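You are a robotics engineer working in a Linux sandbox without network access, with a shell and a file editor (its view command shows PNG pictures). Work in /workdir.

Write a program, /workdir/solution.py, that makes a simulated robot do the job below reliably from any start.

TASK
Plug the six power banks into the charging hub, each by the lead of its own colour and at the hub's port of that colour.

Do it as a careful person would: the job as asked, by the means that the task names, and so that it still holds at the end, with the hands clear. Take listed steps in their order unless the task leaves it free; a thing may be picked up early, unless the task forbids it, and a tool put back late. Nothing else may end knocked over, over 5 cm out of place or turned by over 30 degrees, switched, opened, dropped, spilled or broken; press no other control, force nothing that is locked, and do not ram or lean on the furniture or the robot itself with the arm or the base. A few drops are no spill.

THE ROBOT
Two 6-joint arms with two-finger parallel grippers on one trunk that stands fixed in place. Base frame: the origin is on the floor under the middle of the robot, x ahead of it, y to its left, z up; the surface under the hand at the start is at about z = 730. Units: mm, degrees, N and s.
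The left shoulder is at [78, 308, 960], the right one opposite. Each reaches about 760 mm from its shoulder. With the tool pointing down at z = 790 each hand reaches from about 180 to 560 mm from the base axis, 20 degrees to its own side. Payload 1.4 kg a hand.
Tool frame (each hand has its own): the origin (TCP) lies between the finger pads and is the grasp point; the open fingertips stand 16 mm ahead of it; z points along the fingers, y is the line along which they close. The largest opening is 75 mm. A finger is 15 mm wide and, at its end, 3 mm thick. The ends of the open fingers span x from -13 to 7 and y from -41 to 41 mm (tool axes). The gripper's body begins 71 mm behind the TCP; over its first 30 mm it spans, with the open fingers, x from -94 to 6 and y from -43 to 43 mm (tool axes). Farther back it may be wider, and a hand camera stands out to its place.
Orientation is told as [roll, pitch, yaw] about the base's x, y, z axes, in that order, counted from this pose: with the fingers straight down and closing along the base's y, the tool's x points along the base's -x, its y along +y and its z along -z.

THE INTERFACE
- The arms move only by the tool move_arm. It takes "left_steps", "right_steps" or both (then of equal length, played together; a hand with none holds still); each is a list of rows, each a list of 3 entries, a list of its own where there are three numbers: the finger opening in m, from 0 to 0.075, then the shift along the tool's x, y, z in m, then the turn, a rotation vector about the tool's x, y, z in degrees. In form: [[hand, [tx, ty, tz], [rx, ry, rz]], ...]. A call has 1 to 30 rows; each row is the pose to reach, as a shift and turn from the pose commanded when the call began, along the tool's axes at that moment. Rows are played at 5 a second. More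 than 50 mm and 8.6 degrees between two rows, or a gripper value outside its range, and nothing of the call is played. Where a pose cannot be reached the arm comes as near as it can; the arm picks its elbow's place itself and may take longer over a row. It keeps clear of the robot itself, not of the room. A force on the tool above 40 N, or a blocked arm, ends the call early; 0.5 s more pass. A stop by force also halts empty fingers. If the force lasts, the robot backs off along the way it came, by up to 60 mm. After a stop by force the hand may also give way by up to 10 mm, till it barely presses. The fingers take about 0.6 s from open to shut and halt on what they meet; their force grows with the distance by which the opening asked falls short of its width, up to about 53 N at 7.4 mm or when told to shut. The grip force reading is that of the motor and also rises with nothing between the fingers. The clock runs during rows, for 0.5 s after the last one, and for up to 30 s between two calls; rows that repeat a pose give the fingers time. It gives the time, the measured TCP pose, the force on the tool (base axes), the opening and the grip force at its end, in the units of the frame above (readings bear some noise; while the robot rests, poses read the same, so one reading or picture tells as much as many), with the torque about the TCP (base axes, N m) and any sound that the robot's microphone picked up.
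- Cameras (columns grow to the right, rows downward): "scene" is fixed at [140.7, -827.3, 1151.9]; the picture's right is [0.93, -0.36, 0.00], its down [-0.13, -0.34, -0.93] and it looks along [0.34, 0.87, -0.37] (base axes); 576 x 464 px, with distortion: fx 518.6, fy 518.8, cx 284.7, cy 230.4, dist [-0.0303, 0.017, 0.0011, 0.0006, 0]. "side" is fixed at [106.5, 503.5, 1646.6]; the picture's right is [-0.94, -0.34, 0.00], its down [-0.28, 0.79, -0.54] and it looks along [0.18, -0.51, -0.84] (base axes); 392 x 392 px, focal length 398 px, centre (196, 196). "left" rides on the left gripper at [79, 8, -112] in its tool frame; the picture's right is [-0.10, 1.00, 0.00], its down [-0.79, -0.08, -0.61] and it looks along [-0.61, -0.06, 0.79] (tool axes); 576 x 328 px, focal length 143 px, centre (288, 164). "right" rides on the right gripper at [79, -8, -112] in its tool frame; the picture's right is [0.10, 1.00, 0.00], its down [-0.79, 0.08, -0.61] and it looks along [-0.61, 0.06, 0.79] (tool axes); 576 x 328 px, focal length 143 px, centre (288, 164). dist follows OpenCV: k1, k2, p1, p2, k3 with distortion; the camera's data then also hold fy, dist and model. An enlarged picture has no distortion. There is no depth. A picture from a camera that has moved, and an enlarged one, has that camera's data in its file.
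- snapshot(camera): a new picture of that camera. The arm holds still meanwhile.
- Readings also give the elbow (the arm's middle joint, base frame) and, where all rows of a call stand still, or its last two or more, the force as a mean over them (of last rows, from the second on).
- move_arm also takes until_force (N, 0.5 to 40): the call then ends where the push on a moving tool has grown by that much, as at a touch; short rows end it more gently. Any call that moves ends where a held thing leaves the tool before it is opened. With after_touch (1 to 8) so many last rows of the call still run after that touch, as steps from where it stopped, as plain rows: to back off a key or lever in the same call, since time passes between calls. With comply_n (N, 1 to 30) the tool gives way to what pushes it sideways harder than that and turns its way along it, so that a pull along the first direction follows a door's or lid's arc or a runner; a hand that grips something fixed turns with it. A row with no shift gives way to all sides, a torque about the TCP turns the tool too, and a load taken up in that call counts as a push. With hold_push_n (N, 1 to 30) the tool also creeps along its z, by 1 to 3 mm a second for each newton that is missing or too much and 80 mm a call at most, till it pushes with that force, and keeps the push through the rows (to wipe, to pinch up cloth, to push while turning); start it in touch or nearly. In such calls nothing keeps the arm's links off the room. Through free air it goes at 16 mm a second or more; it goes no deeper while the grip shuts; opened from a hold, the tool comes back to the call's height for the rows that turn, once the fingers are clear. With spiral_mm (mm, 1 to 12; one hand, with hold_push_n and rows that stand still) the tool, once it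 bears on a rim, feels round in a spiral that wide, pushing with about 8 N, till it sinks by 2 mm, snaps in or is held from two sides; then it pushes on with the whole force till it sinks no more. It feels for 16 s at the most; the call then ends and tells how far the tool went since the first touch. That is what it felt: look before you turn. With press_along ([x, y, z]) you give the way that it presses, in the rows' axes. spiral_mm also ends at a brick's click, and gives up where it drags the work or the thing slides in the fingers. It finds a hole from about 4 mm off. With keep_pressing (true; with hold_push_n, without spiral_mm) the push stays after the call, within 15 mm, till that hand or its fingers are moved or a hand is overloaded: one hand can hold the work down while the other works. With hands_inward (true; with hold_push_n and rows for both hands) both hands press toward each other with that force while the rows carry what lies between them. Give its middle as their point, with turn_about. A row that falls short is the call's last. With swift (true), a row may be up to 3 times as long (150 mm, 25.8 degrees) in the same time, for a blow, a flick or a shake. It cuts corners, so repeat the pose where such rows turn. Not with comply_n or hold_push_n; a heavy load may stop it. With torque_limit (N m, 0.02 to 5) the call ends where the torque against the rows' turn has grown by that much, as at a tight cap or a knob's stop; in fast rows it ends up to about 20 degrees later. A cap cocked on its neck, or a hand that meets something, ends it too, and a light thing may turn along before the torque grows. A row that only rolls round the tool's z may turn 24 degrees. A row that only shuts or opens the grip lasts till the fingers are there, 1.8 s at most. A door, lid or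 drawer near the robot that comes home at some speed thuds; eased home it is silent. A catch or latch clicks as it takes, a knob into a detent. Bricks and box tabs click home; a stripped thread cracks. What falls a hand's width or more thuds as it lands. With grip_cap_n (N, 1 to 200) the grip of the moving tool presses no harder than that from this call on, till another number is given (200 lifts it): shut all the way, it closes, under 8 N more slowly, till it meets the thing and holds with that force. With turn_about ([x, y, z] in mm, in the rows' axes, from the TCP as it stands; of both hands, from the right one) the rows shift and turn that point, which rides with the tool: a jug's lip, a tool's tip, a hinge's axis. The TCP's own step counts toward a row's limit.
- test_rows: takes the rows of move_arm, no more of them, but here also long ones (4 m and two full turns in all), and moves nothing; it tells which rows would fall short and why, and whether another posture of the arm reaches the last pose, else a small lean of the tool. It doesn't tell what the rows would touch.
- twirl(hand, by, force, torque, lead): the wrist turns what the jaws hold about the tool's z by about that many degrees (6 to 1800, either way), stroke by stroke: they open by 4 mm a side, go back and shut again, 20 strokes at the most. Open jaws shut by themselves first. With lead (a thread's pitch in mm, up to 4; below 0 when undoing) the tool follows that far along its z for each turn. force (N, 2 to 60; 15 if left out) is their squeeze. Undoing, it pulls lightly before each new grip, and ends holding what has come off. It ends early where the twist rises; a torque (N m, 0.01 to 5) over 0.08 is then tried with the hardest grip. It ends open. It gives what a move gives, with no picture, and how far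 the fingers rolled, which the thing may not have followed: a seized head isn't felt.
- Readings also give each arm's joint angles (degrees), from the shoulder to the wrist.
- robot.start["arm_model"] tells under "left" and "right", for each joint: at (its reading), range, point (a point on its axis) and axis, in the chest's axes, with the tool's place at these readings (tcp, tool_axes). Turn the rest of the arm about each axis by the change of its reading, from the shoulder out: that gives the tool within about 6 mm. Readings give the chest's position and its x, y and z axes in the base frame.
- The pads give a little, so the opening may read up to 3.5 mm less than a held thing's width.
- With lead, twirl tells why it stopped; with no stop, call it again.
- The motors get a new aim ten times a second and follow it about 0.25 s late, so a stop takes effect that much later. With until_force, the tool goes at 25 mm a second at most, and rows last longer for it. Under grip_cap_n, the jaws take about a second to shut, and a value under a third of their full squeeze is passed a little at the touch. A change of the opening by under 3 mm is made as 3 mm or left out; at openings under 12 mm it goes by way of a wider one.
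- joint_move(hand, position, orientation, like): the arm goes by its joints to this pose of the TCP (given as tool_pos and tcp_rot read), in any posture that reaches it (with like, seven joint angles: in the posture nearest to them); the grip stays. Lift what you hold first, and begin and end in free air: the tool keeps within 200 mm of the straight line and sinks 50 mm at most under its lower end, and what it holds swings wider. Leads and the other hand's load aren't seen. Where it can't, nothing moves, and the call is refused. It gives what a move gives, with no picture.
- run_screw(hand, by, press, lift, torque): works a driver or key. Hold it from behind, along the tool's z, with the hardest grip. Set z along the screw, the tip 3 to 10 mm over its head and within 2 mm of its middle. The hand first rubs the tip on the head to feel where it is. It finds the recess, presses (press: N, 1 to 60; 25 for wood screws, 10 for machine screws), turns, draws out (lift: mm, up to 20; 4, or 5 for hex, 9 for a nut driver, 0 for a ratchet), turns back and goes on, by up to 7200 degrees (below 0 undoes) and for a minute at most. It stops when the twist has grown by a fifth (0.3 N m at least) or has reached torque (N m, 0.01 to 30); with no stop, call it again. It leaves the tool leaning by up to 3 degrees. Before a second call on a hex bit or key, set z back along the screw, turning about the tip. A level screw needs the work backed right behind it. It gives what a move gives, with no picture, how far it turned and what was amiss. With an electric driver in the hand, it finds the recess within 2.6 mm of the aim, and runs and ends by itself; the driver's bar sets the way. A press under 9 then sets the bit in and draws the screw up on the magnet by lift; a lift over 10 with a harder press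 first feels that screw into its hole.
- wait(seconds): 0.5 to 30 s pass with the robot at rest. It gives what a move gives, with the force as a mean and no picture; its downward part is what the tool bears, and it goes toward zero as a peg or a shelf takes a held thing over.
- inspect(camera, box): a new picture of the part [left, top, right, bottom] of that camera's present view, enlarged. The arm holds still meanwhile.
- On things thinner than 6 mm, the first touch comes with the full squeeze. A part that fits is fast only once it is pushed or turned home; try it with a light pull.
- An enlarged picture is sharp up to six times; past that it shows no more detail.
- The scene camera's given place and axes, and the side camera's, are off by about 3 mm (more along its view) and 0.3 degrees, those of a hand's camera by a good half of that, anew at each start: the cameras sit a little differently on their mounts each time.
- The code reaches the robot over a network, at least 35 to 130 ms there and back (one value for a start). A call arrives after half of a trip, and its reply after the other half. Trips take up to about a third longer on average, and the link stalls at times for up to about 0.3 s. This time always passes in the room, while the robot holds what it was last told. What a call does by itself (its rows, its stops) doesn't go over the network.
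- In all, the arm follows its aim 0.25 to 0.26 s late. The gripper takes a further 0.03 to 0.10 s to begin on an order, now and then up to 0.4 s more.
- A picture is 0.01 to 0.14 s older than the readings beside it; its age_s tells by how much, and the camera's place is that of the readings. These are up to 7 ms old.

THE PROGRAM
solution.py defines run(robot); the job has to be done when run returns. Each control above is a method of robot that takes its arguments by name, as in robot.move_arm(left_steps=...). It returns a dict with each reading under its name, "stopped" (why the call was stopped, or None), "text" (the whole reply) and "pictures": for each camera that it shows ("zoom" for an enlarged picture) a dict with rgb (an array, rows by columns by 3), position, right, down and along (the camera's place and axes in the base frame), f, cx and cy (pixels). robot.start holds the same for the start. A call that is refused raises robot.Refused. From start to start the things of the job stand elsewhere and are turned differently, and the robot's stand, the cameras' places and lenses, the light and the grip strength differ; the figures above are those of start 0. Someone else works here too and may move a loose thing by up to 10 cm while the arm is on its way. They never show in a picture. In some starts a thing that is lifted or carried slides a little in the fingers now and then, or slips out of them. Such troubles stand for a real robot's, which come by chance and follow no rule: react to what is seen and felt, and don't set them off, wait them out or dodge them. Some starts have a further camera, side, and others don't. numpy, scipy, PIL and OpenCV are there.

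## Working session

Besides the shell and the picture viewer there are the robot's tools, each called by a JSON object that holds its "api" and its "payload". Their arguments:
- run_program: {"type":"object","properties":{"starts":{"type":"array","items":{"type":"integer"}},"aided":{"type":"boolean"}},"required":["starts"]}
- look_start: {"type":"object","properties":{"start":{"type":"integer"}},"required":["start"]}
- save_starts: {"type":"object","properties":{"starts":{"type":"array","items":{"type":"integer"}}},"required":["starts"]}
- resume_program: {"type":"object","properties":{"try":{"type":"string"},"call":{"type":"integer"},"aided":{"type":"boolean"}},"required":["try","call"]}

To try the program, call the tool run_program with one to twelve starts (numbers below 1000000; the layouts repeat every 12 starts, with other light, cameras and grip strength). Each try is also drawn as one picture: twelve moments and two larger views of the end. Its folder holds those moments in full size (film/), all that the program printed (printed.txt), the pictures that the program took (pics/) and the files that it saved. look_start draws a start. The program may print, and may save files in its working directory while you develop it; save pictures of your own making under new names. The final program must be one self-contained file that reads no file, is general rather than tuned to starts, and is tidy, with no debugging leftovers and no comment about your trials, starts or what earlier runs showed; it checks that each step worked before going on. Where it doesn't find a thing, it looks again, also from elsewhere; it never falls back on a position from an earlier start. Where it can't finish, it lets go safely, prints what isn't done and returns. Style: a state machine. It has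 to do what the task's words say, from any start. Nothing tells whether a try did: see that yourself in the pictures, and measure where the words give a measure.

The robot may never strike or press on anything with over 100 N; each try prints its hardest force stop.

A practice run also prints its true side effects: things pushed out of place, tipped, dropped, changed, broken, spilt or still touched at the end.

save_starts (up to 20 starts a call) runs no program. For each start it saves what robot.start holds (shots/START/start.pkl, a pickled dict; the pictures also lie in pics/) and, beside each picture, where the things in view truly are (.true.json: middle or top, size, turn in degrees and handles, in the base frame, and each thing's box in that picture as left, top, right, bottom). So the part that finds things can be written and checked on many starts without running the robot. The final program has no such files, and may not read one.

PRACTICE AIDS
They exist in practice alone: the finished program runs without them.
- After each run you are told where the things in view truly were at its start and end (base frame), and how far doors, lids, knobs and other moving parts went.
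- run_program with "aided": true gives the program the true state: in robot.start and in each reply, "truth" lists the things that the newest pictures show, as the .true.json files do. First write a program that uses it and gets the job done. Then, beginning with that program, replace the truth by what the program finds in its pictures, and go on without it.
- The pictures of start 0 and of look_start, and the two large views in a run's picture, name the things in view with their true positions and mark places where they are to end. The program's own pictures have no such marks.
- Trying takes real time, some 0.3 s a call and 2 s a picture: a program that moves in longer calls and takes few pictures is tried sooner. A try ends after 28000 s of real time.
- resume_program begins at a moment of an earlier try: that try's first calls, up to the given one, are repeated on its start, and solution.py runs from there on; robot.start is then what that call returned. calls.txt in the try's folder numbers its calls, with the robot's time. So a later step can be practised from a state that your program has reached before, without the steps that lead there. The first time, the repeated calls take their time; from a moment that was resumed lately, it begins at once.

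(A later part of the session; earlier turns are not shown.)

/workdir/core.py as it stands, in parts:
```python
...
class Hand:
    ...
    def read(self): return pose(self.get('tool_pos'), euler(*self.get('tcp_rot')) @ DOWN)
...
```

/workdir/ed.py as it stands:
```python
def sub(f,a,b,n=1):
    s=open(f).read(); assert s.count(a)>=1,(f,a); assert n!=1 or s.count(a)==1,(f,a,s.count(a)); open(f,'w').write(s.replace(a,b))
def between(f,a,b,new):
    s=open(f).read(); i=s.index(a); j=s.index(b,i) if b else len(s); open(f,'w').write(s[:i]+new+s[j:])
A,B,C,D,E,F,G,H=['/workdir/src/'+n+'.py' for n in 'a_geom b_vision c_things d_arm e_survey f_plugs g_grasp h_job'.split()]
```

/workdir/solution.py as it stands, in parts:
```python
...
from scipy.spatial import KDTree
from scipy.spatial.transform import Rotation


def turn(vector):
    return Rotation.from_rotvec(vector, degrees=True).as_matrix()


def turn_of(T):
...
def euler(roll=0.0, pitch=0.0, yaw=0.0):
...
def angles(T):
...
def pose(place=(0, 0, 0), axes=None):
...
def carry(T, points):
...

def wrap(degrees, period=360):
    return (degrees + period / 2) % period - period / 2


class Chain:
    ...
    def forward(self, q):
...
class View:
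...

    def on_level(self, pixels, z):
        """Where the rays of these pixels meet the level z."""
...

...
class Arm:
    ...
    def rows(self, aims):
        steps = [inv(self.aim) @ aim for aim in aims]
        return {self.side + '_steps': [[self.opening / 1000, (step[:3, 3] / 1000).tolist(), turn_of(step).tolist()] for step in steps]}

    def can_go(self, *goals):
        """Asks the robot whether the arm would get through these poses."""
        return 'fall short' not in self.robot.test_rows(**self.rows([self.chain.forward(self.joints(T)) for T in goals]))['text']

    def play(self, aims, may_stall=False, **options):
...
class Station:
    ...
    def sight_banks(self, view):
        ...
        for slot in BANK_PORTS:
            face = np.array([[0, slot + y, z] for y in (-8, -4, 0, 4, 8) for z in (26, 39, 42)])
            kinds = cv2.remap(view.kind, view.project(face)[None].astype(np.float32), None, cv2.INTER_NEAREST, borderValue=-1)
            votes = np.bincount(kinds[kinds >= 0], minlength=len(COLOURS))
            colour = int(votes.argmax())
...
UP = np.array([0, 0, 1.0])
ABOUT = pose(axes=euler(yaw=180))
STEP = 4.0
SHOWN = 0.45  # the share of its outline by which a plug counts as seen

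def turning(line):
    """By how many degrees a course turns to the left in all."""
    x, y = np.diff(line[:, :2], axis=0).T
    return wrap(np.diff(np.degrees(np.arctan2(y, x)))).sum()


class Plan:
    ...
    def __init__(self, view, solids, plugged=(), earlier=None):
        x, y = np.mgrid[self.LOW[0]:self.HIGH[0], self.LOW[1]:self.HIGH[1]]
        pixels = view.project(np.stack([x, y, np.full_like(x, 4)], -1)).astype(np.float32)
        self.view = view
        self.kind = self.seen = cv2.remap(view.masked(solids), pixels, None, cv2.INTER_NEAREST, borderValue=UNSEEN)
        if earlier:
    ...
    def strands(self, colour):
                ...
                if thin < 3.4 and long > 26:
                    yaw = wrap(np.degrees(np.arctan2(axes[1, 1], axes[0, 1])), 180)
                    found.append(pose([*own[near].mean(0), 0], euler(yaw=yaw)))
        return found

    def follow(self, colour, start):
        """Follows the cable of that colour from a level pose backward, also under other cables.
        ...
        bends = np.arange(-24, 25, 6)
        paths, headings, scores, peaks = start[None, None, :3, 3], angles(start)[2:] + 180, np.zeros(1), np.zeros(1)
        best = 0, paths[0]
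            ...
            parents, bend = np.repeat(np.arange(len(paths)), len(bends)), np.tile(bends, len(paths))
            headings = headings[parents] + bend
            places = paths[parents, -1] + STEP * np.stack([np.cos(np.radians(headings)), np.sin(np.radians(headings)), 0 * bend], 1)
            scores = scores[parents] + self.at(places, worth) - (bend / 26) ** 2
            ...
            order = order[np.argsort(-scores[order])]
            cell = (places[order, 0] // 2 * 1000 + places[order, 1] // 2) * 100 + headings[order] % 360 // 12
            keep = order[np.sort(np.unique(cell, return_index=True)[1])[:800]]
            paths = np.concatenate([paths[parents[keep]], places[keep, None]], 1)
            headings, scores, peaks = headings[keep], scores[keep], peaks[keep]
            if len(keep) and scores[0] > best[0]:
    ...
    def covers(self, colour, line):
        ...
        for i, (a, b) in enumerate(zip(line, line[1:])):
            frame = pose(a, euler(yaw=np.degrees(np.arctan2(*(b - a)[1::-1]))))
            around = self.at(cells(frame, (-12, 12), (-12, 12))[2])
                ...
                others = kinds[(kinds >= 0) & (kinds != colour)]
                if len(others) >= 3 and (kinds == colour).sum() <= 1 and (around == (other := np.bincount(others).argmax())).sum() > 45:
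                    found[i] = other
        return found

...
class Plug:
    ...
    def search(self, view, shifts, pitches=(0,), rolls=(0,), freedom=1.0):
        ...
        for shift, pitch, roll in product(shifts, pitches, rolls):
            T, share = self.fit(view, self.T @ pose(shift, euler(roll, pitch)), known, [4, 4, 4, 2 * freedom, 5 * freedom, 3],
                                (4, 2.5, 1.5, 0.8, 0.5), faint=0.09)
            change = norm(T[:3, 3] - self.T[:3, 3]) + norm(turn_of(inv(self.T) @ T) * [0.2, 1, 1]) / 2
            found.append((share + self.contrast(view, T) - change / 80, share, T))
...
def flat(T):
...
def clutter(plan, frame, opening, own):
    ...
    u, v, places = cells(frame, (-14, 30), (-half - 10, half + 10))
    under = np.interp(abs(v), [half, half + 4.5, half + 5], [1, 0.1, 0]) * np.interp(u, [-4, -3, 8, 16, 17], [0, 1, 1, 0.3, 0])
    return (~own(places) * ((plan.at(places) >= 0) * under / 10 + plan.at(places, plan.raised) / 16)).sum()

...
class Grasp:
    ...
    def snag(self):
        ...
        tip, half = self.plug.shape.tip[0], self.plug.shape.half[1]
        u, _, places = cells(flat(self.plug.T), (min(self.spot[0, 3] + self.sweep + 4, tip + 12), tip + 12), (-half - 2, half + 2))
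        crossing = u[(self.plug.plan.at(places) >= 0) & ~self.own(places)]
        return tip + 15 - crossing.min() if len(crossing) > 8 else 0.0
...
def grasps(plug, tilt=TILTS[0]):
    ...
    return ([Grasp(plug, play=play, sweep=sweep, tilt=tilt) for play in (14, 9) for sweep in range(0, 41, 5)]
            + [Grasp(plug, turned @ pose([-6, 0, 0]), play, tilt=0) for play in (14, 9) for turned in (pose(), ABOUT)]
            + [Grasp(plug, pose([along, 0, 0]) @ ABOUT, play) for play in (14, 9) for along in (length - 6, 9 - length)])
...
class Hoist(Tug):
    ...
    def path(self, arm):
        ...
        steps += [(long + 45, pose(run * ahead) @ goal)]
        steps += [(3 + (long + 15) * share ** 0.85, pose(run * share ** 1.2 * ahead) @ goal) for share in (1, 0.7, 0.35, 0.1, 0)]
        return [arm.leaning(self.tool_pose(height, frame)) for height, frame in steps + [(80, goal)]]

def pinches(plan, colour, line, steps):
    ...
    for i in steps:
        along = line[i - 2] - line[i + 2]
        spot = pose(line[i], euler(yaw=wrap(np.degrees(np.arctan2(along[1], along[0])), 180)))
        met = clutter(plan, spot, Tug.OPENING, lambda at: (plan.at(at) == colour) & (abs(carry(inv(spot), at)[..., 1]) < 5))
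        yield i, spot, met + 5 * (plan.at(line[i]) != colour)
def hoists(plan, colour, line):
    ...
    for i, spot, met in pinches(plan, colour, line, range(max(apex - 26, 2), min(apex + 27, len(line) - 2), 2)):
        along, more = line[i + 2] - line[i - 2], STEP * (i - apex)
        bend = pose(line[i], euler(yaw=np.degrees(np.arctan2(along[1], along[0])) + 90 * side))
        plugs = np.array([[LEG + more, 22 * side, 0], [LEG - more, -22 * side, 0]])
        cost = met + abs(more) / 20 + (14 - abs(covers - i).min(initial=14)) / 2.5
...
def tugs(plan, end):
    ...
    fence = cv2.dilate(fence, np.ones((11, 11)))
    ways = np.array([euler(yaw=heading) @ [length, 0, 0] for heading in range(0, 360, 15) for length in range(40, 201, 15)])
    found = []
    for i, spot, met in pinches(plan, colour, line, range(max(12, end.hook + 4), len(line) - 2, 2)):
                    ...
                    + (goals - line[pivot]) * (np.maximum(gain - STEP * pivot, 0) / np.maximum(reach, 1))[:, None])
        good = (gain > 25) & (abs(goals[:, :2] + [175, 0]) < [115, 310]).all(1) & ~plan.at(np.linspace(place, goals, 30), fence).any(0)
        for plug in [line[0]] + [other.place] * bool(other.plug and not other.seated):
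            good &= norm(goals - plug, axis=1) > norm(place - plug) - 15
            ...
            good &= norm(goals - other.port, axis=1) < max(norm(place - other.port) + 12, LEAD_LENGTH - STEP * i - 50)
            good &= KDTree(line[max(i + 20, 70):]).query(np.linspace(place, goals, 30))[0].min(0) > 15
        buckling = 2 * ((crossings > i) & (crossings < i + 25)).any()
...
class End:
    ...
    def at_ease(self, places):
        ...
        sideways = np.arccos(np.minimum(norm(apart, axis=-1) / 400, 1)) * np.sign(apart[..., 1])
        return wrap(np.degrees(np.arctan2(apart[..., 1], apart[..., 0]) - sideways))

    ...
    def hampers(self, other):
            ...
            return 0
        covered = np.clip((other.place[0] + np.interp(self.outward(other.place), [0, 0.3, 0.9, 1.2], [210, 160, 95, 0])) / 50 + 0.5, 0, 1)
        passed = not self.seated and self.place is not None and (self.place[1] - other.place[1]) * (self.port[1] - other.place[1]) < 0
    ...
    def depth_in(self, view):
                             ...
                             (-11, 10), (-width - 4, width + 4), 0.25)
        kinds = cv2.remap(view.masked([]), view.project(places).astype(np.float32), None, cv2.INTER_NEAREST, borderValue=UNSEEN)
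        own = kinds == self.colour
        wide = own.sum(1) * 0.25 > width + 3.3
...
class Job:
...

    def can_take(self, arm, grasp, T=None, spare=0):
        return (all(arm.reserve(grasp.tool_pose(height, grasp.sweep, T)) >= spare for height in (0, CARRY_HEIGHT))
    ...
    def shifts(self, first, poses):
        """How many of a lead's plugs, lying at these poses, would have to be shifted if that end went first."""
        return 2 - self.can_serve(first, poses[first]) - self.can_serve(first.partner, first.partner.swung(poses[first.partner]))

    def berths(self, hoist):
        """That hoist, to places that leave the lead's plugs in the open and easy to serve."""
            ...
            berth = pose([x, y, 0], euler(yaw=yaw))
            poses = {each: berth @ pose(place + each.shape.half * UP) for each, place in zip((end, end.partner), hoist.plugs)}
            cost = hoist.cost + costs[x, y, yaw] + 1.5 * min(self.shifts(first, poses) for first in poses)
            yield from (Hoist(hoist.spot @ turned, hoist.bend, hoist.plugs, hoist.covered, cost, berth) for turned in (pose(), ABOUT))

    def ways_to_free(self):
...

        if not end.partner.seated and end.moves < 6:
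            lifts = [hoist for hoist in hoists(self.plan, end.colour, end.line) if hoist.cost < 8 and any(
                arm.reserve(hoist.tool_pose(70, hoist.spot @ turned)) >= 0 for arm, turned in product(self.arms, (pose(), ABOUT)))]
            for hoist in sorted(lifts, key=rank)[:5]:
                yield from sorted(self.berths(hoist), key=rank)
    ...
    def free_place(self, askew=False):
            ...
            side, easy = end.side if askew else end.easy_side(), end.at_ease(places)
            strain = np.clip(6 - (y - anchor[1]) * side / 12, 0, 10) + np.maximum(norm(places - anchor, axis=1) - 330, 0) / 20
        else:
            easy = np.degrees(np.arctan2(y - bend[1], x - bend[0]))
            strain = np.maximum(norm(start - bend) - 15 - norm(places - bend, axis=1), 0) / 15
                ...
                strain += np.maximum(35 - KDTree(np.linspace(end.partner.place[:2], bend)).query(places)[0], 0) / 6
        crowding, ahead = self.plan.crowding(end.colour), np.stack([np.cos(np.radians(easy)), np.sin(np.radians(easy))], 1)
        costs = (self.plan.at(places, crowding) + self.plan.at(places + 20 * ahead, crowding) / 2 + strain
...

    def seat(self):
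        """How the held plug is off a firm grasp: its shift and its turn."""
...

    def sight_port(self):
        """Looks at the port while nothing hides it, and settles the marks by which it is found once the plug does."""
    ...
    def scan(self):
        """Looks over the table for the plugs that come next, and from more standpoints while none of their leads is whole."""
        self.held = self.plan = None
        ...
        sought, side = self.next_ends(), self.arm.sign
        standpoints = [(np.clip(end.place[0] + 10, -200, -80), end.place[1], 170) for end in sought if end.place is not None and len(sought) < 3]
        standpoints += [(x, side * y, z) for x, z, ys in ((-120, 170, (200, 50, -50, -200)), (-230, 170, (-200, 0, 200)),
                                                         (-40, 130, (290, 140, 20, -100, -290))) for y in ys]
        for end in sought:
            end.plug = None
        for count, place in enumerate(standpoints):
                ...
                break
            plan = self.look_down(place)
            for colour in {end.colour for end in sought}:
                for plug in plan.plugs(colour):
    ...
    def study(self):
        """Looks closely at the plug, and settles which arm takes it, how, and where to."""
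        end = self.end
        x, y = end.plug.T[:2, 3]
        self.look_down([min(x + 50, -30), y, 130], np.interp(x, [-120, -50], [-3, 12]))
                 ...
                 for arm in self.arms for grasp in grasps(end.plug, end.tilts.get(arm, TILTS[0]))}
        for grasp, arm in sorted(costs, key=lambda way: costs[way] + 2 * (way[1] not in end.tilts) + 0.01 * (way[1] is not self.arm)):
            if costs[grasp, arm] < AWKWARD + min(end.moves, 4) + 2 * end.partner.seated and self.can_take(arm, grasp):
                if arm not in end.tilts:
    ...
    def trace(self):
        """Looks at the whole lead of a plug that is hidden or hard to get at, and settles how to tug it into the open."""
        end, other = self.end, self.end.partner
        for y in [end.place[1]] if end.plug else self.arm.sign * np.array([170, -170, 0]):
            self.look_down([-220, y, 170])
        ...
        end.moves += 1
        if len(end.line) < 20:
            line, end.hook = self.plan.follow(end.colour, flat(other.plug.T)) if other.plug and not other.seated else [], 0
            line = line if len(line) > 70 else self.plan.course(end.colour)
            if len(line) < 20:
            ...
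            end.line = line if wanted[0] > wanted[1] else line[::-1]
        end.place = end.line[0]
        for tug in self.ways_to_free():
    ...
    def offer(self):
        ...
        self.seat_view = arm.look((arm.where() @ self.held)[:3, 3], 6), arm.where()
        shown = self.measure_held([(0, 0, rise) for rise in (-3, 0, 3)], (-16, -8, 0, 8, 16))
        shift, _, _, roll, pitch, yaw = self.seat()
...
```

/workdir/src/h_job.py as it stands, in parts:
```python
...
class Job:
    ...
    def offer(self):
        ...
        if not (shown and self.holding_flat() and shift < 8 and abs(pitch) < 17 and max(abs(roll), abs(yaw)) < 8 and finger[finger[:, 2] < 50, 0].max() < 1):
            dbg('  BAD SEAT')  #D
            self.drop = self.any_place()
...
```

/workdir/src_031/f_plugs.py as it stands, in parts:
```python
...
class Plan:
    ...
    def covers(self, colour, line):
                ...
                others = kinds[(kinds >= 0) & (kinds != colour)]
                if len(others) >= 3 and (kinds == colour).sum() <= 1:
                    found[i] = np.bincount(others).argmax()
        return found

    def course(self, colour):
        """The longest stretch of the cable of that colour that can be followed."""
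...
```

```bash
cd /workdir && cat > ed40.py <<'E'
from ed import *
s=open(A).read()
open(A,'w').write('''"""Plugs six power banks into the charging hub, each by the lead of its colour and at the port of its colour.

Job, at the end of this file, is the state machine. Its states follow each other like this:

    survey > scan > choose > study > hover > descend > take > lift > offer > align > push > release > scan
    a plug that is hidden, or whose lead lies under another:   trace > pinch > pull > scan
    a plug that is out of reach, or sits badly in the hand:    lift or offer > shift > scan
    a plug that misses its port:                               align or push > withdraw > offer
    when all are in, or one is in doubt:                       review > regrip > push, and at last finish
    after any step that did not work:                          recover > scan

Everything is found in the pictures of the two hand cameras. Units are mm, degrees and N.
"""
'''+s.replace('''import Rotation


def turn(''','''import Rotation


# ---------------------------------------------------------------- poses

def turn('''))
sub(D,'''        steps = [inv(self.aim) @ aim for aim in aims]
        return {self.side + '_steps': [[self.opening / 1000, (step[:3, 3] / 1000).tolist(), turn_of(step).tolist()] for step in steps]}
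''','''        steps = [inv(self.aim) @ aim for aim in aims]
        rows = [[self.opening / 1000, (step[:3, 3] / 1000).tolist(), turn_of(step).tolist()] for step in steps]
        return {self.side + '_steps': rows}
''')
sub(D,'''        return 'fall short' not in self.robot.test_rows(**self.rows([self.chain.forward(self.joints(T)) for T in goals]))['text']
''','''        reply = self.robot.test_rows(**self.rows([self.chain.forward(self.joints(T)) for T in goals]))
        return 'fall short' not in reply['text']
''')
sub(B,'''    def on_level(self''','''    def kinds_at(self, places, solids=None):
        """The kinds of the pixels that show a grid of places. With solids, those and the fingers count as unseen."""
        kind = self.kind if solids is None else self.masked(solids)
        return cv2.remap(kind, self.project(places).astype(np.float32), None, cv2.INTER_NEAREST, borderValue=UNSEEN)

    def on_level(self''')
sub(E,'''            face = np.array([[0, slot + y, z] for y in (-8, -4, 0, 4, 8) for z in (26, 39, 42)])
            kinds = cv2.remap(view.kind, view.project(face)[None].astype(np.float32), None, cv2.INTER_NEAREST, borderValue=-1)
''','''            kinds = view.kinds_at([[(0, slot + y, z) for y in (-8, -4, 0, 4, 8)] for z in (26, 39, 42)])
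''')
sub(F,'''        pixels = view.project(np.stack([x, y, np.full_like(x, 4)], -1)).astype(np.float32)
''','')
sub(F,'cv2.remap(view.masked(solids), pixels, None, cv2.INTER_NEAREST, borderValue=UNSEEN)','view.kinds_at(np.stack([x, y, np.full_like(x, 4)], -1), solids)')
sub(H,'''        kinds = cv2.remap(view.masked([]), view.project(places).astype(np.float32), None, cv2.INTER_NEAREST, borderValue=UNSEEN)
''','''        kinds = view.kinds_at(places, [])
''')
sub(A,'''def wrap(''','''def heading(yaws):
    """The level unit vectors that point along these yaws."""
    return np.stack([np.cos(np.radians(yaws)), np.sin(np.radians(yaws)), np.zeros_like(yaws)], -1)


def yaw_of(vectors):
    return np.degrees(np.arctan2(vectors[..., 1], vectors[..., 0]))


def wrap(''')
sub(F,'STEP * np.stack([np.cos(np.radians(headings)), np.sin(np.radians(headings)), 0 * bend], 1)','STEP * heading(yaws)')
sub(F,'paths, headings, scores, peaks = start','paths, yaws, scores, peaks = start')
sub(F,'headings = headings[parents] + bend','yaws = yaws[parents] + bend')
sub(F,'headings[order] % 360','yaws[order] % 360')
sub(F,'headings, scores, peaks = headings[keep]','yaws, scores, peaks = yaws[keep]')
sub(F,'''    x, y = np.diff(line[:, :2], axis=0).T
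    return wrap(np.diff(np.degrees(np.arctan2(y, x)))).sum()
''','''    return wrap(np.diff(yaw_of(np.diff(line, axis=0)))).sum()
''')
sub(F,'''                    yaw = wrap(np.degrees(np.arctan2(axes[1, 1], axes[0, 1])), 180)
                    found.append(pose([*own[near].mean(0), 0], euler(yaw=yaw)))
''','''                    found.append(pose([*own[near].mean(0), 0], euler(yaw=wrap(yaw_of(axes[:, 1]), 180))))
''')
sub(F,'euler(yaw=np.degrees(np.arctan2(*(b - a)[1::-1])))','euler(yaw=yaw_of(b - a))')
sub(F,'''                if len(others) >= 3 and (kinds == colour).sum() <= 1 and (around == (other := np.bincount(others).argmax())).sum() > 45:
                    found[i] = other
''','''                if len(others) >= 3 and (kinds == colour).sum() <= 1:
                    other = np.bincount(others).argmax()
                    if (around == other).sum() > 45:
                        found[i] = other
''')
sub(F,'''            T, share = self.fit(view, self.T @ pose(shift, euler(roll, pitch)), known, [4, 4, 4, 2 * freedom, 5 * freedom, 3],
                                (4, 2.5, 1.5, 0.8, 0.5), faint=0.09)
''','''            T, share = self.fit(view, self.T @ pose(shift, euler(roll, pitch)), known,
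                                [4, 4, 4, 2 * freedom, 5 * freedom, 3], (4, 2.5, 1.5, 0.8, 0.5), faint=0.09)
''')
sub(G,'''    under = np.interp(abs(v), [half, half + 4.5, half + 5], [1, 0.1, 0]) * np.interp(u, [-4, -3, 8, 16, 17], [0, 1, 1, 0.3, 0])
''','''    under = np.interp(abs(v) - half, [0, 4.5, 5], [1, 0.1, 0]) * np.interp(u, [-4, -3, 8, 16, 17], [0, 1, 1, 0.3, 0])
''')
sub(G,'''        u, _, places = cells(flat(self.plug.T), (min(self.spot[0, 3] + self.sweep + 4, tip + 12), tip + 12), (-half - 2, half + 2))
''','''        start = min(self.spot[0, 3] + self.sweep + 4, tip + 12)
        u, _, places = cells(flat(self.plug.T), (start, tip + 12), (-half - 2, half + 2))
''')
sub(G,'''        steps += [(3 + (long + 15) * share ** 0.85, pose(run * share ** 1.2 * ahead) @ goal) for share in (1, 0.7, 0.35, 0.1, 0)]
''','''        for share in 1, 0.7, 0.35, 0.1, 0:
            steps.append((3 + (long + 15) * share ** 0.85, pose(run * share ** 1.2 * ahead) @ goal))
''')
sub(G,'''        along = line[i - 2] - line[i + 2]
        spot = pose(line[i], euler(yaw=wrap(np.degrees(np.arctan2(along[1], along[0])), 180)))
''','''        spot = pose(line[i], euler(yaw=wrap(yaw_of(line[i - 2] - line[i + 2]), 180)))
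''')
sub(G,'''        along, more = line[i + 2] - line[i - 2], STEP * (i - apex)
        bend = pose(line[i], euler(yaw=np.degrees(np.arctan2(along[1], along[0])) + 90 * side))
''','''        more = STEP * (i - apex)
        bend = pose(line[i], euler(yaw=yaw_of(line[i + 2] - line[i - 2]) + 90 * side))
''')
sub(G,'''    ways = np.array([euler(yaw=heading) @ [length, 0, 0] for heading in range(0, 360, 15) for length in range(40, 201, 15)])
''','''    ways = np.array([length * heading(yaw) for yaw in range(0, 360, 15) for length in range(40, 201, 15)])
''')
sub(G,'''        good = (gain > 25) & (abs(goals[:, :2] + [175, 0]) < [115, 310]).all(1) & ~plan.at(np.linspace(place, goals, 30), fence).any(0)
''','''        passed = np.linspace(place, goals, 30)
        good = (gain > 25) & (abs(goals[:, :2] + [175, 0]) < [115, 310]).all(1) & ~plan.at(passed, fence).any(0)
''')
sub(G,'.query(np.linspace(place, goals, 30))','.query(passed)')
sub(H,'np.degrees(np.arctan2(apart[..., 1], apart[..., 0]) - sideways)','yaw_of(apart) - np.degrees(sideways)')
between(H,'        covered = np.clip((other.place[0]','    def follow(self','''        bow = np.interp(self.outward(other.place), [0, 0.3, 0.9, 1.2], [210, 160, 95, 0])
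        harm = np.clip((other.place[0] + bow) / 50 + 0.5, 0, 1) * (0.5 if self.outward(other.port) > 1 else 0.2)
        if not self.seated and self.place is not None:
            harm += 0.1 * ((self.place[1] - other.place[1]) * (self.port[1] - other.place[1]) < 0)
            harm += np.interp(self.under[other.colour], [0, 45, 56], [0.6, 1, 2]) if other.colour in self.under else 0
        return harm

''')
sub(H,'''        return 2 - self.can_serve(first, poses[first]) - self.can_serve(first.partner, first.partner.swung(poses[first.partner]))
''','''        second = first.partner
        return 2 - self.can_serve(first, poses[first]) - self.can_serve(second, second.swung(poses[second]))
''')
sub(H,'''            poses = {each: berth @ pose(place + each.shape.half * UP) for each, place in zip((end, end.partner), hoist.plugs)}
''','''            poses = {each: berth @ pose(at + each.shape.half * UP) for each, at in zip((end, end.partner), hoist.plugs)}
''')
sub(H,'''            yield from (Hoist(hoist.spot @ turned, hoist.bend, hoist.plugs, hoist.covered, cost, berth) for turned in (pose(), ABOUT))
''','''            for turned in EITHER_WAY:
                yield Hoist(hoist.spot @ turned, hoist.bend, hoist.plugs, hoist.covered, cost, berth)
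''')
sub(F,'''ABOUT = pose(axes=euler(yaw=180))
''','''ABOUT = pose(axes=euler(yaw=180))
EITHER_WAY = pose(), ABOUT
''')
sub(G,'for turned in (pose(), ABOUT)]','for turned in EITHER_WAY]')
sub(H,'''        if not end.partner.seated and end.moves < 6:
            lifts = [hoist for hoist in hoists(self.plan, end.colour, end.line) if hoist.cost < 8 and any(
                arm.reserve(hoist.tool_pose(70, hoist.spot @ turned)) >= 0 for arm, turned in product(self.arms, (pose(), ABOUT)))]
''','''        def reached(hoist):
            return any(arm.reserve(hoist.tool_pose(70, hoist.spot @ turned)) >= 0
                       for arm, turned in product(self.arms, EITHER_WAY))

        if not end.partner.seated and end.moves < 6:
            lifts = [hoist for hoist in hoists(self.plan, end.colour, end.line) if hoist.cost < 8 and reached(hoist)]
''')
sub(H,'''            strain = np.clip(6 - (y - anchor[1]) * side / 12, 0, 10) + np.maximum(norm(places - anchor, axis=1) - 330, 0) / 20
''','''            strain = np.clip(6 - (y - anchor[1]) * side / 12, 0, 10)
            strain += np.maximum(norm(places - anchor, axis=1) - 330, 0) / 20
''')
sub(H,'easy = np.degrees(np.arctan2(y - bend[1], x - bend[0]))','easy = yaw_of(places - bend)')
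sub(H,'np.stack([np.cos(np.radians(easy)), np.sin(np.radians(easy))], 1)','heading(easy)[:, :2]')
sub(H,'"""Looks over the table for the plugs that come next, and from more standpoints while none of their leads is whole."""','"""Looks over the table for the plugs that come next, and from more standpoints while no lead shows both."""')
sub(H,'''        standpoints = [(np.clip(end.place[0] + 10, -200, -80), end.place[1], 170) for end in sought if end.place is not None and len(sought) < 3]
''','''        standpoints = [(np.clip(end.place[0] + 10, -200, -80), end.place[1], 170)
                       for end in sought if end.place is not None and len(sought) < 3]
''')
between(H,'''            plan = self.look_down(place)
            for colour in {end.colour''','''        for end in sought:
            end.follow(''','''            self.assign(self.look_down(place), sought)
''')
sub(H,'''    def can_take(self''','''    def assign(self, plan, ends):
        """Gives each of these ends the surest plug of its kind so far. Of two at one place, only the surer counts."""
        for colour in {end.colour for end in ends}:
            for plug, end in product(plan.plugs(colour), ends):
                if (end.colour, end.shape) == (colour, plug.shape) and (not end.plug or plug.trust > end.plug.trust):
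                    end.plug, end.place = plug, plug.T[:3, 3]
        for end in ends:
            twin = end.partner in ends and end.partner.plug
            if end.plug and twin and norm(end.place - end.partner.place) < 10 and end.plug.trust <= twin.trust:
                end.plug = None

    def can_take(self''')
sub(H,'''        for grasp, arm in sorted(costs, key=lambda way: costs[way] + 2 * (way[1] not in end.tilts) + 0.01 * (way[1] is not self.arm)):
''','''        handicap = {arm: 2 * (arm not in end.tilts) + 0.01 * (arm is not self.arm) for arm in self.arms}
        for grasp, arm in sorted(costs, key=lambda way: costs[way] + handicap[way[1]]):
''')
between(H,'''        if len(end.line) < 20:
            line, end.hook =''','''        end.place = end.line[0]''','''        if len(end.line) < 20:
            end.line, end.hook = self.hidden_course(), 0
''')
sub(H,'''        end, other = self.end, self.end.partner
        for y in [end.place[1]]''','''        end = self.end
        for y in [end.place[1]]''')
sub(H,'''    def berths(self''','''    def hidden_course(self):
        """The course of the lead whose plug doesn't show, starting from the tip at which that plug must be."""
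        colour, other = self.end.colour, self.end.partner
        line = self.plan.follow(colour, flat(other.plug.T)) if other.plug and not other.seated else []
        line = line if len(line) > 70 else self.plan.course(colour)
        if len(line) < 20:
            raise Trouble('its lead does not show')
        tips = line[[0, -1]]
        if other.seated or other.plug:
            likely = norm(tips - (other.port if other.seated else other.place), axis=1)
        else:
            likely = astray(tips) + self.plan.at(tips, self.plan.crowding(colour))
        return line if likely[0] > likely[1] else line[::-1]

    def berths(self''')
between(H,'''    def seat(self):''','''    def sight_port''','''    def seat(self):  #D
        off = Grasp(Plug(self.end.colour, self.end.shape, pose()), tilt=self.grasp.tilt).tool_pose(0) @ self.held  #D
        return np.r_[off[:3, 3], angles(off)]  #D
  #D
    def sits_well(self):
        """Whether the plug sits square in the fingers, and far enough ahead of them to go home."""
        end = self.end
        off = Grasp(Plug(end.colour, end.shape, pose()), tilt=self.grasp.tilt).tool_pose(0) @ self.held
        finger = carry(end.at_port(end.shape.seated) @ inv(self.held), fingers(self.arm.gap)[0])
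        return (self.holding_flat() and off[0, 3] < 8 and (abs(angles(off)) < [8, 17, 8]).all()
                and finger[finger[:, 2] < 50, 0].max() < 1)

''')
between(H,'''        shown = self.measure_held([(0, 0, rise)''','''            dbg('  BAD SEAT')''','''        if not (self.measure_held([(0, 0, rise) for rise in (-3, 0, 3)], (-16, -8, 0, 8, 16)) and self.sits_well()):
''')
E
python ed40.py && python dry.py | tail -2; python mk.py final; awk 'length>122{print FNR": "$0}' solution.py; grep -n "arctan2" solution.py
```

```text
{'scan': 15, 'choose': 14, 'study': 10, 'T: it is not where it was seen': 1, 'recover': 12, 'trace': 12, 'pinch': 12, 'T: its cable is not where it w': 9, 'hover': 1, 'descend': 1, 'take': 1, 'lift': 1, 'pull': 2, 'T: its cable slipped out of th': 2}
276:             hidden = cv2.remap(view.foreign(part.colour), across.astype(np.float32), None, cv2.INTER_NEAREST)[:, mid + 1] > 0
525:         self.take(self.robot.joint_move(hand=self.side, position=goal[:3, 3].tolist(), like=np.insert(self.q, 2, 0).tolist(),
991:         met = clutter(plan, spot, Tug.OPENING, lambda at: (plan.at(at) == colour) & (abs(carry(inv(spot), at)[..., 1]) < 5))
1043:         costs = (plan.at(landings, crowding) + astray(landings) / 6 + norm(ways, axis=1) / 80 - 4 * gain / norm(ways, axis=1)
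1321:         places, start, anchor, bend = np.stack([x, y], 1), grasp.plug.T[:2, 3], end.partner.port[:2], end.line[:55][-1, :2]
1352:         self.arm.move(*[self.arm.within_reach(rise @ between(start, goal, share)) for share in (0.25, 0.85)], goal, pace=25)
1413:             if abs(station.bank_ports[colour] - end.port[1]) < 100 and (T := station.bank_place(view, colour)) is not None:
1611:         nearest = np.argmin([norm(each) + 15 * abs(strand[:3, 1] @ tug.spot[:3, 0]) for each, strand in zip(off, strands)])
69:    return np.degrees(np.arctan2(vectors[..., 1], vectors[..., 0]))
382:        facing = euler(yaw=np.degrees(np.arctan2(line[0], line[1])))
466:        swing = self.sign * np.degrees(np.arctan2(*(self.chain.points[0] - goal[:3, 3])[1::-1] * [1, -1]))
```

```bash
cd /workdir && rm -rf src_041 && cp -r src src_041 && python mk.py max=1600
```

```text
(no output)
```

{"api": "run_program", "payload": {"starts": [24,25,26,27,28,29,30,31,32,33,34,35]}}

```text
start 24: the simulator could not run this start; take another

start 25: the simulator could not run this start; take another

start 26: the program ran to its end; ended at 2442 s after 1601 calls; force stops 0; side effects: none; picture: runs/041_start26/film.png
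truly, at the start (base frame, mm): orange lead middle [251.0, 190.0, 732.0]; orange large plug middle [371.0, 160.0, 734.0], turned -93.0 degrees; orange small plug middle [374.0, 204.0, 734.0], turned -93.0 degrees; red lead middle [350.0, 86.0, 732.0]; red large plug middle [458.0, 147.0, 734.0], turned -71.0 degrees; red small plug middle [473.0, 106.0, 734.0], turned -71.0 degrees; blue lead middle [317.0, -45.0, 733.0]; blue large plug middle [438.0, -20.0, 735.0], turned -63.0 degrees; blue small plug middle [422.0, 23.0, 735.0], turned -70.0 degrees; yellow lead middle [381.0, -15.0, 733.0]; yellow large plug middle [504.0, 2.0, 734.0], turned -91.0 degrees; yellow small plug middle [502.0, -42.0, 734.0], turned -91.0 degrees; purple lead middle [287.0, -131.0, 733.0]; purple large plug middle [387.0, -205.0, 734.0], turned -119.0 degrees; purple small plug middle [405.0, -165.0, 734.0], turned -116.0 degrees; green lead middle [308.0, -302.0, 732.0]
truly, at the end (base frame, mm): orange lead middle [242.0, 195.0, 732.0]; orange large plug middle [352.0, 149.0, 734.0], turned -99.0 degrees; orange small plug middle [372.0, 204.0, 734.0], turned -90.0 degrees; red lead middle [433.0, 91.0, 748.0]; red large plug middle [517.0, -32.0, 764.0], turned -90.0 degrees; red small plug middle [518.0, 215.0, 764.0], turned -90.0 degrees; blue lead middle [429.0, -107.0, 749.0]; blue large plug middle [517.0, 4.0, 764.0], turned -90.0 degrees; blue small plug middle [517.0, -225.0, 764.0], turned -90.0 degrees; yellow lead middle [424.0, 5.0, 745.0]; yellow large plug middle [517.0, -104.0, 764.0], turned -91.0 degrees; yellow small plug middle [517.0, 124.0, 763.0], turned -88.0 degrees; purple lead middle [390.0, -73.0, 737.0]; purple large plug middle [517.0, -68.0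, 764.0], turned -90.0 degrees; purple small plug middle [432.0, -190.0, 734.0], turned -161.0 degrees; green lead middle [408.0, 102.0, 746.0]
yellow small plug: it does not go into its port

start 27: the simulator could not run this start; take another

start 28: the program ran to its end; ended at 1488 s after 1105 calls; force stops 0; side effects: none; picture: runs/041_start28/film.png
truly, at the start (base frame, mm): orange lead middle [296.0, 288.0, 732.0]; orange large plug middle [400.0, 220.0, 734.0], turned -113.0 degrees; orange small plug middle [417.0, 261.0, 734.0], turned -113.0 degrees; red lead middle [271.0, 121.0, 732.0]; red large plug middle [393.0, 144.0, 734.0], turned -90.0 degrees; red small plug middle [393.0, 100.0, 734.0], turned -90.0 degrees; blue lead middle [382.0, 77.0, 734.0]; blue large plug middle [499.0, 113.0, 734.0], turned -62.0 degrees; blue small plug middle [479.0, 152.0, 734.0], turned -62.0 degrees; yellow lead middle [357.0, 10.0, 732.0]; yellow large plug middle [478.0, -15.0, 734.0], turned -112.0 degrees; yellow small plug middle [462.0, -56.0, 734.0], turned -112.0 degrees; purple lead middle [334.0, -215.0, 732.0]; purple large plug middle [449.0, -182.0, 734.0], turned -69.0 degrees; purple small plug middle [436.0, -139.0, 734.0], turned -59.0 degrees; green lead middle [286.0, -306.0, 732.0]
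truly, at the end (base frame, mm): orange lead middle [410.0, -152.0, 746.0]; orange large plug middle [518.0, -90.0, 764.0], turned -90.0 degrees; orange small plug middle [518.0, -219.0, 764.0], turned -91.0 degrees; red lead middle [433.0, 142.0, 747.0]; red large plug middle [517.0, 18.0, 764.0], turned -90.0 degrees; red small plug middle [518.0, 265.0, 764.0], turned -90.0 degrees; blue lead middle [434.0, -58.0, 746.0]; blue large plug middle [517.0, 54.0, 764.0], turned -89.0 degrees; blue small plug middle [518.0, -174.0, 764.0], turned -90.0 degrees; yellow lead middle [428.0, 59.0, 746.0]; yellow large plug middle [517.0, -54.0, 764.0], turned -91.0 degrees; yellow small plug middle [518.0, 175.0, 764.0], turned -89.0 degrees; purple lead middle [433.0, -139.0, 746.0]; purple large plug middle [518.0, -18.0, 764.0], turned -90.0 degrees; purple small plug middle [515.0, -264.0, 763.0], turned -91.0 degrees; green lead middle [409.0, 152.0, 746.0]
All six banks are plugged into the hub.

start 29: the simulator could not run this start; take another

start 30: the program ran to its end; ended at 1270 s after 815 calls; force stops 0; side effects: none; picture: runs/041_start30/film.png
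truly, at the start (base frame, mm): orange lead middle [273.0, 305.0, 732.0]; orange large plug middle [394.0, 335.0, 734.0], turned -66.0 degrees; orange small plug middle [376.0, 375.0, 734.0], turned -66.0 degrees; red lead middle [256.0, 165.0, 732.0]; red large plug middle [378.0, 193.0, 734.0], turned -87.0 degrees; red small plug middle [378.0, 149.0, 734.0], turned -87.0 degrees; blue lead middle [373.0, 150.0, 732.0]; blue large plug middle [497.0, 137.0, 734.0], turned -86.0 degrees; blue small plug middle [493.0, 180.0, 734.0], turned -86.0 degrees; yellow lead middle [290.0, 56.0, 732.0]; yellow large plug middle [413.0, 75.0, 734.0], turned -91.0 degrees; yellow small plug middle [412.0, 31.0, 734.0], turned -91.0 degrees; purple lead middle [305.0, -83.0, 732.0]; purple large plug middle [424.0, -50.0, 734.0], turned -64.0 degrees; purple small plug middle [405.0, -11.0, 734.0], turned -64.0 degrees; green lead middle [329.0, -182.0, 732.0]
truly, at the end (base frame, mm): orange lead middle [409.0, -53.0, 747.0]; orange large plug middle [517.0, 10.0, 764.0], turned -89.0 degrees; orange small plug middle [518.0, -120.0, 764.0], turned -90.0 degrees; red lead middle [434.0, 242.0, 744.0]; red large plug middle [517.0, 118.0, 764.0], turned -91.0 degrees; red small plug middle [517.0, 364.0, 764.0], turned -88.0 degrees; blue lead middle [428.0, 40.0, 745.0]; blue large plug middle [517.0, 154.0, 764.0], turned -90.0 degrees; blue small plug middle [517.0, -75.0, 764.0], turned -90.0 degrees; yellow lead middle [442.0, 169.0, 748.0]; yellow large plug middle [517.0, 46.0, 764.0], turned -90.0 degrees; yellow small plug middle [517.0, 275.0, 764.0], turned -89.0 degrees; purple lead middle [433.0, -43.0, 748.0]; purple large plug middle [517.0, 82.0, 764.0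], turned -88.0 degrees; purple small plug middle [518.0, -164.0, 764.0], turned -90.0 degrees; green lead middle [409.0, 250.0, 746.0]
purple large plug: it is not where it was seen
All six banks are plugged into the hub.

start 31: the simulator could not run this start; take another

start 32: the simulator could not run this start; take another

start 33: the simulator could not run this start; take another

start 34: the simulator could not run this start; take another

start 35: the simulator could not run this start; take another
```

```bash
cd /workdir; ls runs | tail -8; python e20.py 041_start26 | head -150
```

```text
041_start28
041_start29
041_start30
041_start31
041_start32
041_start33
041_start34
041_start35
== 41_start26

pbyrog
@36 pL (-143,-154,-30) t1.25#17 R firm ly2x0.86#20 g14.8 go1 !snap F22>7.8 F22>7.9
@69 pS (-114,-118,-78) t1.18#30 L firm drop ly2x0.75#35 g11.3
@95 pS (-112,-98,-83) t1.23#38 L firm drop ly3x0.78#44 g11.2
@124 pS (-134,-114,-89) t1.26#47 L firm drop ly2x0.72#52 g11.3
@150 pS (-122,-101,-85) t1.19#55 L firm drop ly2x0.72#60 g11.2
@176 pS (-115,-97,-84) t1.27#63 L firm drop ly2x0.73#68 g11.2
@202 pS (-111,-100,-81) t1.20#71 L firm drop ly2x0.78#76 g11.2
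@228 pS (-135,-113,-88) t1.26#79 L firm drop ly2x0.72#84 g11.2
@254 pS (-125,-98,-88) t1.24#87 L firm drop ly2x0.72#92 g11.1
@281 pS (-111,-83,-85) t1.19#95 L firm drop ly3x0.75#101 g11.2
@309 pS (-135,-110,-88) t1.18#104 L firm drop ly2x0.76#109 g11.2
@335 pS (-137,-111,-88) t1.30#112 L firm drop ly2x0.72#117 g11.2
@361 pS (-137,-113,-88) t1.20#120 L firm drop ly6x0.75#129 g11.3
@396 pS (-126,-93,-89) t1.19#132 L firm drop ly2x0.73#137 g11.2
@423 pS (-113,-99,-82) t1.26#140 L firm drop ly2x0.72#145 g11.2
@449 pS (-123,-100,-86) t1.16#148 L firm drop ly2x0.73#153 g11.2
@475 pS (-99,-84,-81) t1.35#156 L firm drop ly2x0.72#161 g11.2
@501 pS (-134,-112,-88) t1.22#164 L firm drop ly2x0.70#169 g11.2
@527 pS (-111,-97,-81) t1.19#172 L firm drop ly2x0.72#177 g11.2
@553 pS (-139,-112,-88) t1.24#180 L firm drop ly2x0.73#185 g11.2
@579 pS (-124,-98,-87) t1.14#188 L firm drop ly2x0.73#193 g11.2
@605 pS (-120,-104,-87) t1.30#196 L firm drop ly2x0.73#201 g11.2
@631 pS (-137,-111,-89) t1.12#204 L firm drop ly2x0.72#209 g11.2
@657 pS (-121,-100,-86) t1.29#212 L firm drop ly2x0.71#217 g11.2
@684 pS (-110,-100,-81) t1.15#220 L firm drop ly2x0.78#225 g11.2
@710 pS (-123,-98,-88) t1.28#228 L firm drop ly3x0.72#234 g11.2
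@738 pS (-137,-113,-87) t1.10#237 L firm drop ly2x0.73#242 g11.1
@764 pS (-125,-97,-87) t1.14#245 L firm drop ly2x0.72#250 g11.2
@790 pS (-99,-87,-78) t1.27#253 L firm drop ly2x0.78#258 g11.2
ybrog
@829 yL trace HOIST R src(-27,51) at(-242,51) to(-310,-60) c2.7 h214 y-32>-29#267 p3.2
@849 yL (-114,-132,-30) t1.60#271 R firm co2.8 sn19 sh11 ly2x0.77#274 g14.8 go1 !snap F22>8.7
@880 yS (-102,-163,-34) t1.60#283 R firm co1.0 ly2x0.88#286 g11.2 go7 F21>0.8 go7 F21>0.3 go3 F21>0.8 T:it does not go into its port 
@982 yS (-95,-161,-80) t1.50#326 R at-6/0 co3.0 drop ly2x0.89#329 g11.5
@1002 yS (-92,-157,-81) t1.56#332 R at-6/0 co3.0 drop ly2x0.91#335 g11.5
@1022 yS (-90,-147,-82) t1.54#338 R at-6/0 co3.0 drop ly2x0.91#341 g11.5
@1042 yS (-110,-170,-61) t1.56#344 R firm co1.0 ly2x0.91#347 g11.2 go5 F21>1.1 BAD
@1087 yS (-119,-158,-88) t1.56#362 R at-6/0 co3.0 drop ly2x0.86#365 g11.4
@1107 yS (-79,-170,-71) t1.52#368 R firm co1.0 ly2x0.91#371 g11.2 go2 F21>0.3 go1 F21>0.3 go3 F21>0.9 BAD
@1179 yS (-73,-194,-54) t1.52#397 R firm co1.0 ly2x0.89#400 g11.2 go7 F21>0.5 go5 !snap F21>7.2
brog
@1257 bS trace HOIST L src(-167,79) at(-313,-68) to(-270,-40) c4.0 h238 y81>29#431 p3.1
@1277 bS (-53,53,34) t1.40#435 R firm ly2x0.86#438 g11.2 go2 !snap F21>7.7
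@1311 bL (-76,26,50) t1.35#448 R firm ly2x0.86#451 g14.8 go2 !snap F22>8.4
rog
@1357 rS (-79,150,29) t1.40#467 hook0
@1360 rS trace HOIST L src(-79,150) at(-287,120) to(-310,220) c1.3 h222 y0>0#469 p2.9
@1380 rL (-78,226,-6) t1.39#473 L firm ly2x0.91#476 g14.7 go2 !snap F22>9.7
@1412 rS (-78,166,46) t1.48#486 L firm sw40 co5.1 ly3x0.86#490 g11.2 go1 !snap F21>5.8
go
@1459 gL (-97,-244,-6) t1.20#505 R firm ly2x0.91#508 g14.7 go1 F22>0.7 go1 F22>0.7 go1 !snap F22>8.6
@1518 gS (-106,-225,-70) t1.42#529 R firm drop ly2x0.89#534 g11.2
@1542 gS (-136,-134,-66) t1.48#537 L firm ly2x0.86#540 g11.2 go3 !snap F21>7.7
@1577 oL (-158,211,-3) t1.41#551 L firm drop ly2x0.91#556 g14.7
MAXCALLS
real 3210s cpu 195s calls 1601 sim 2442
```

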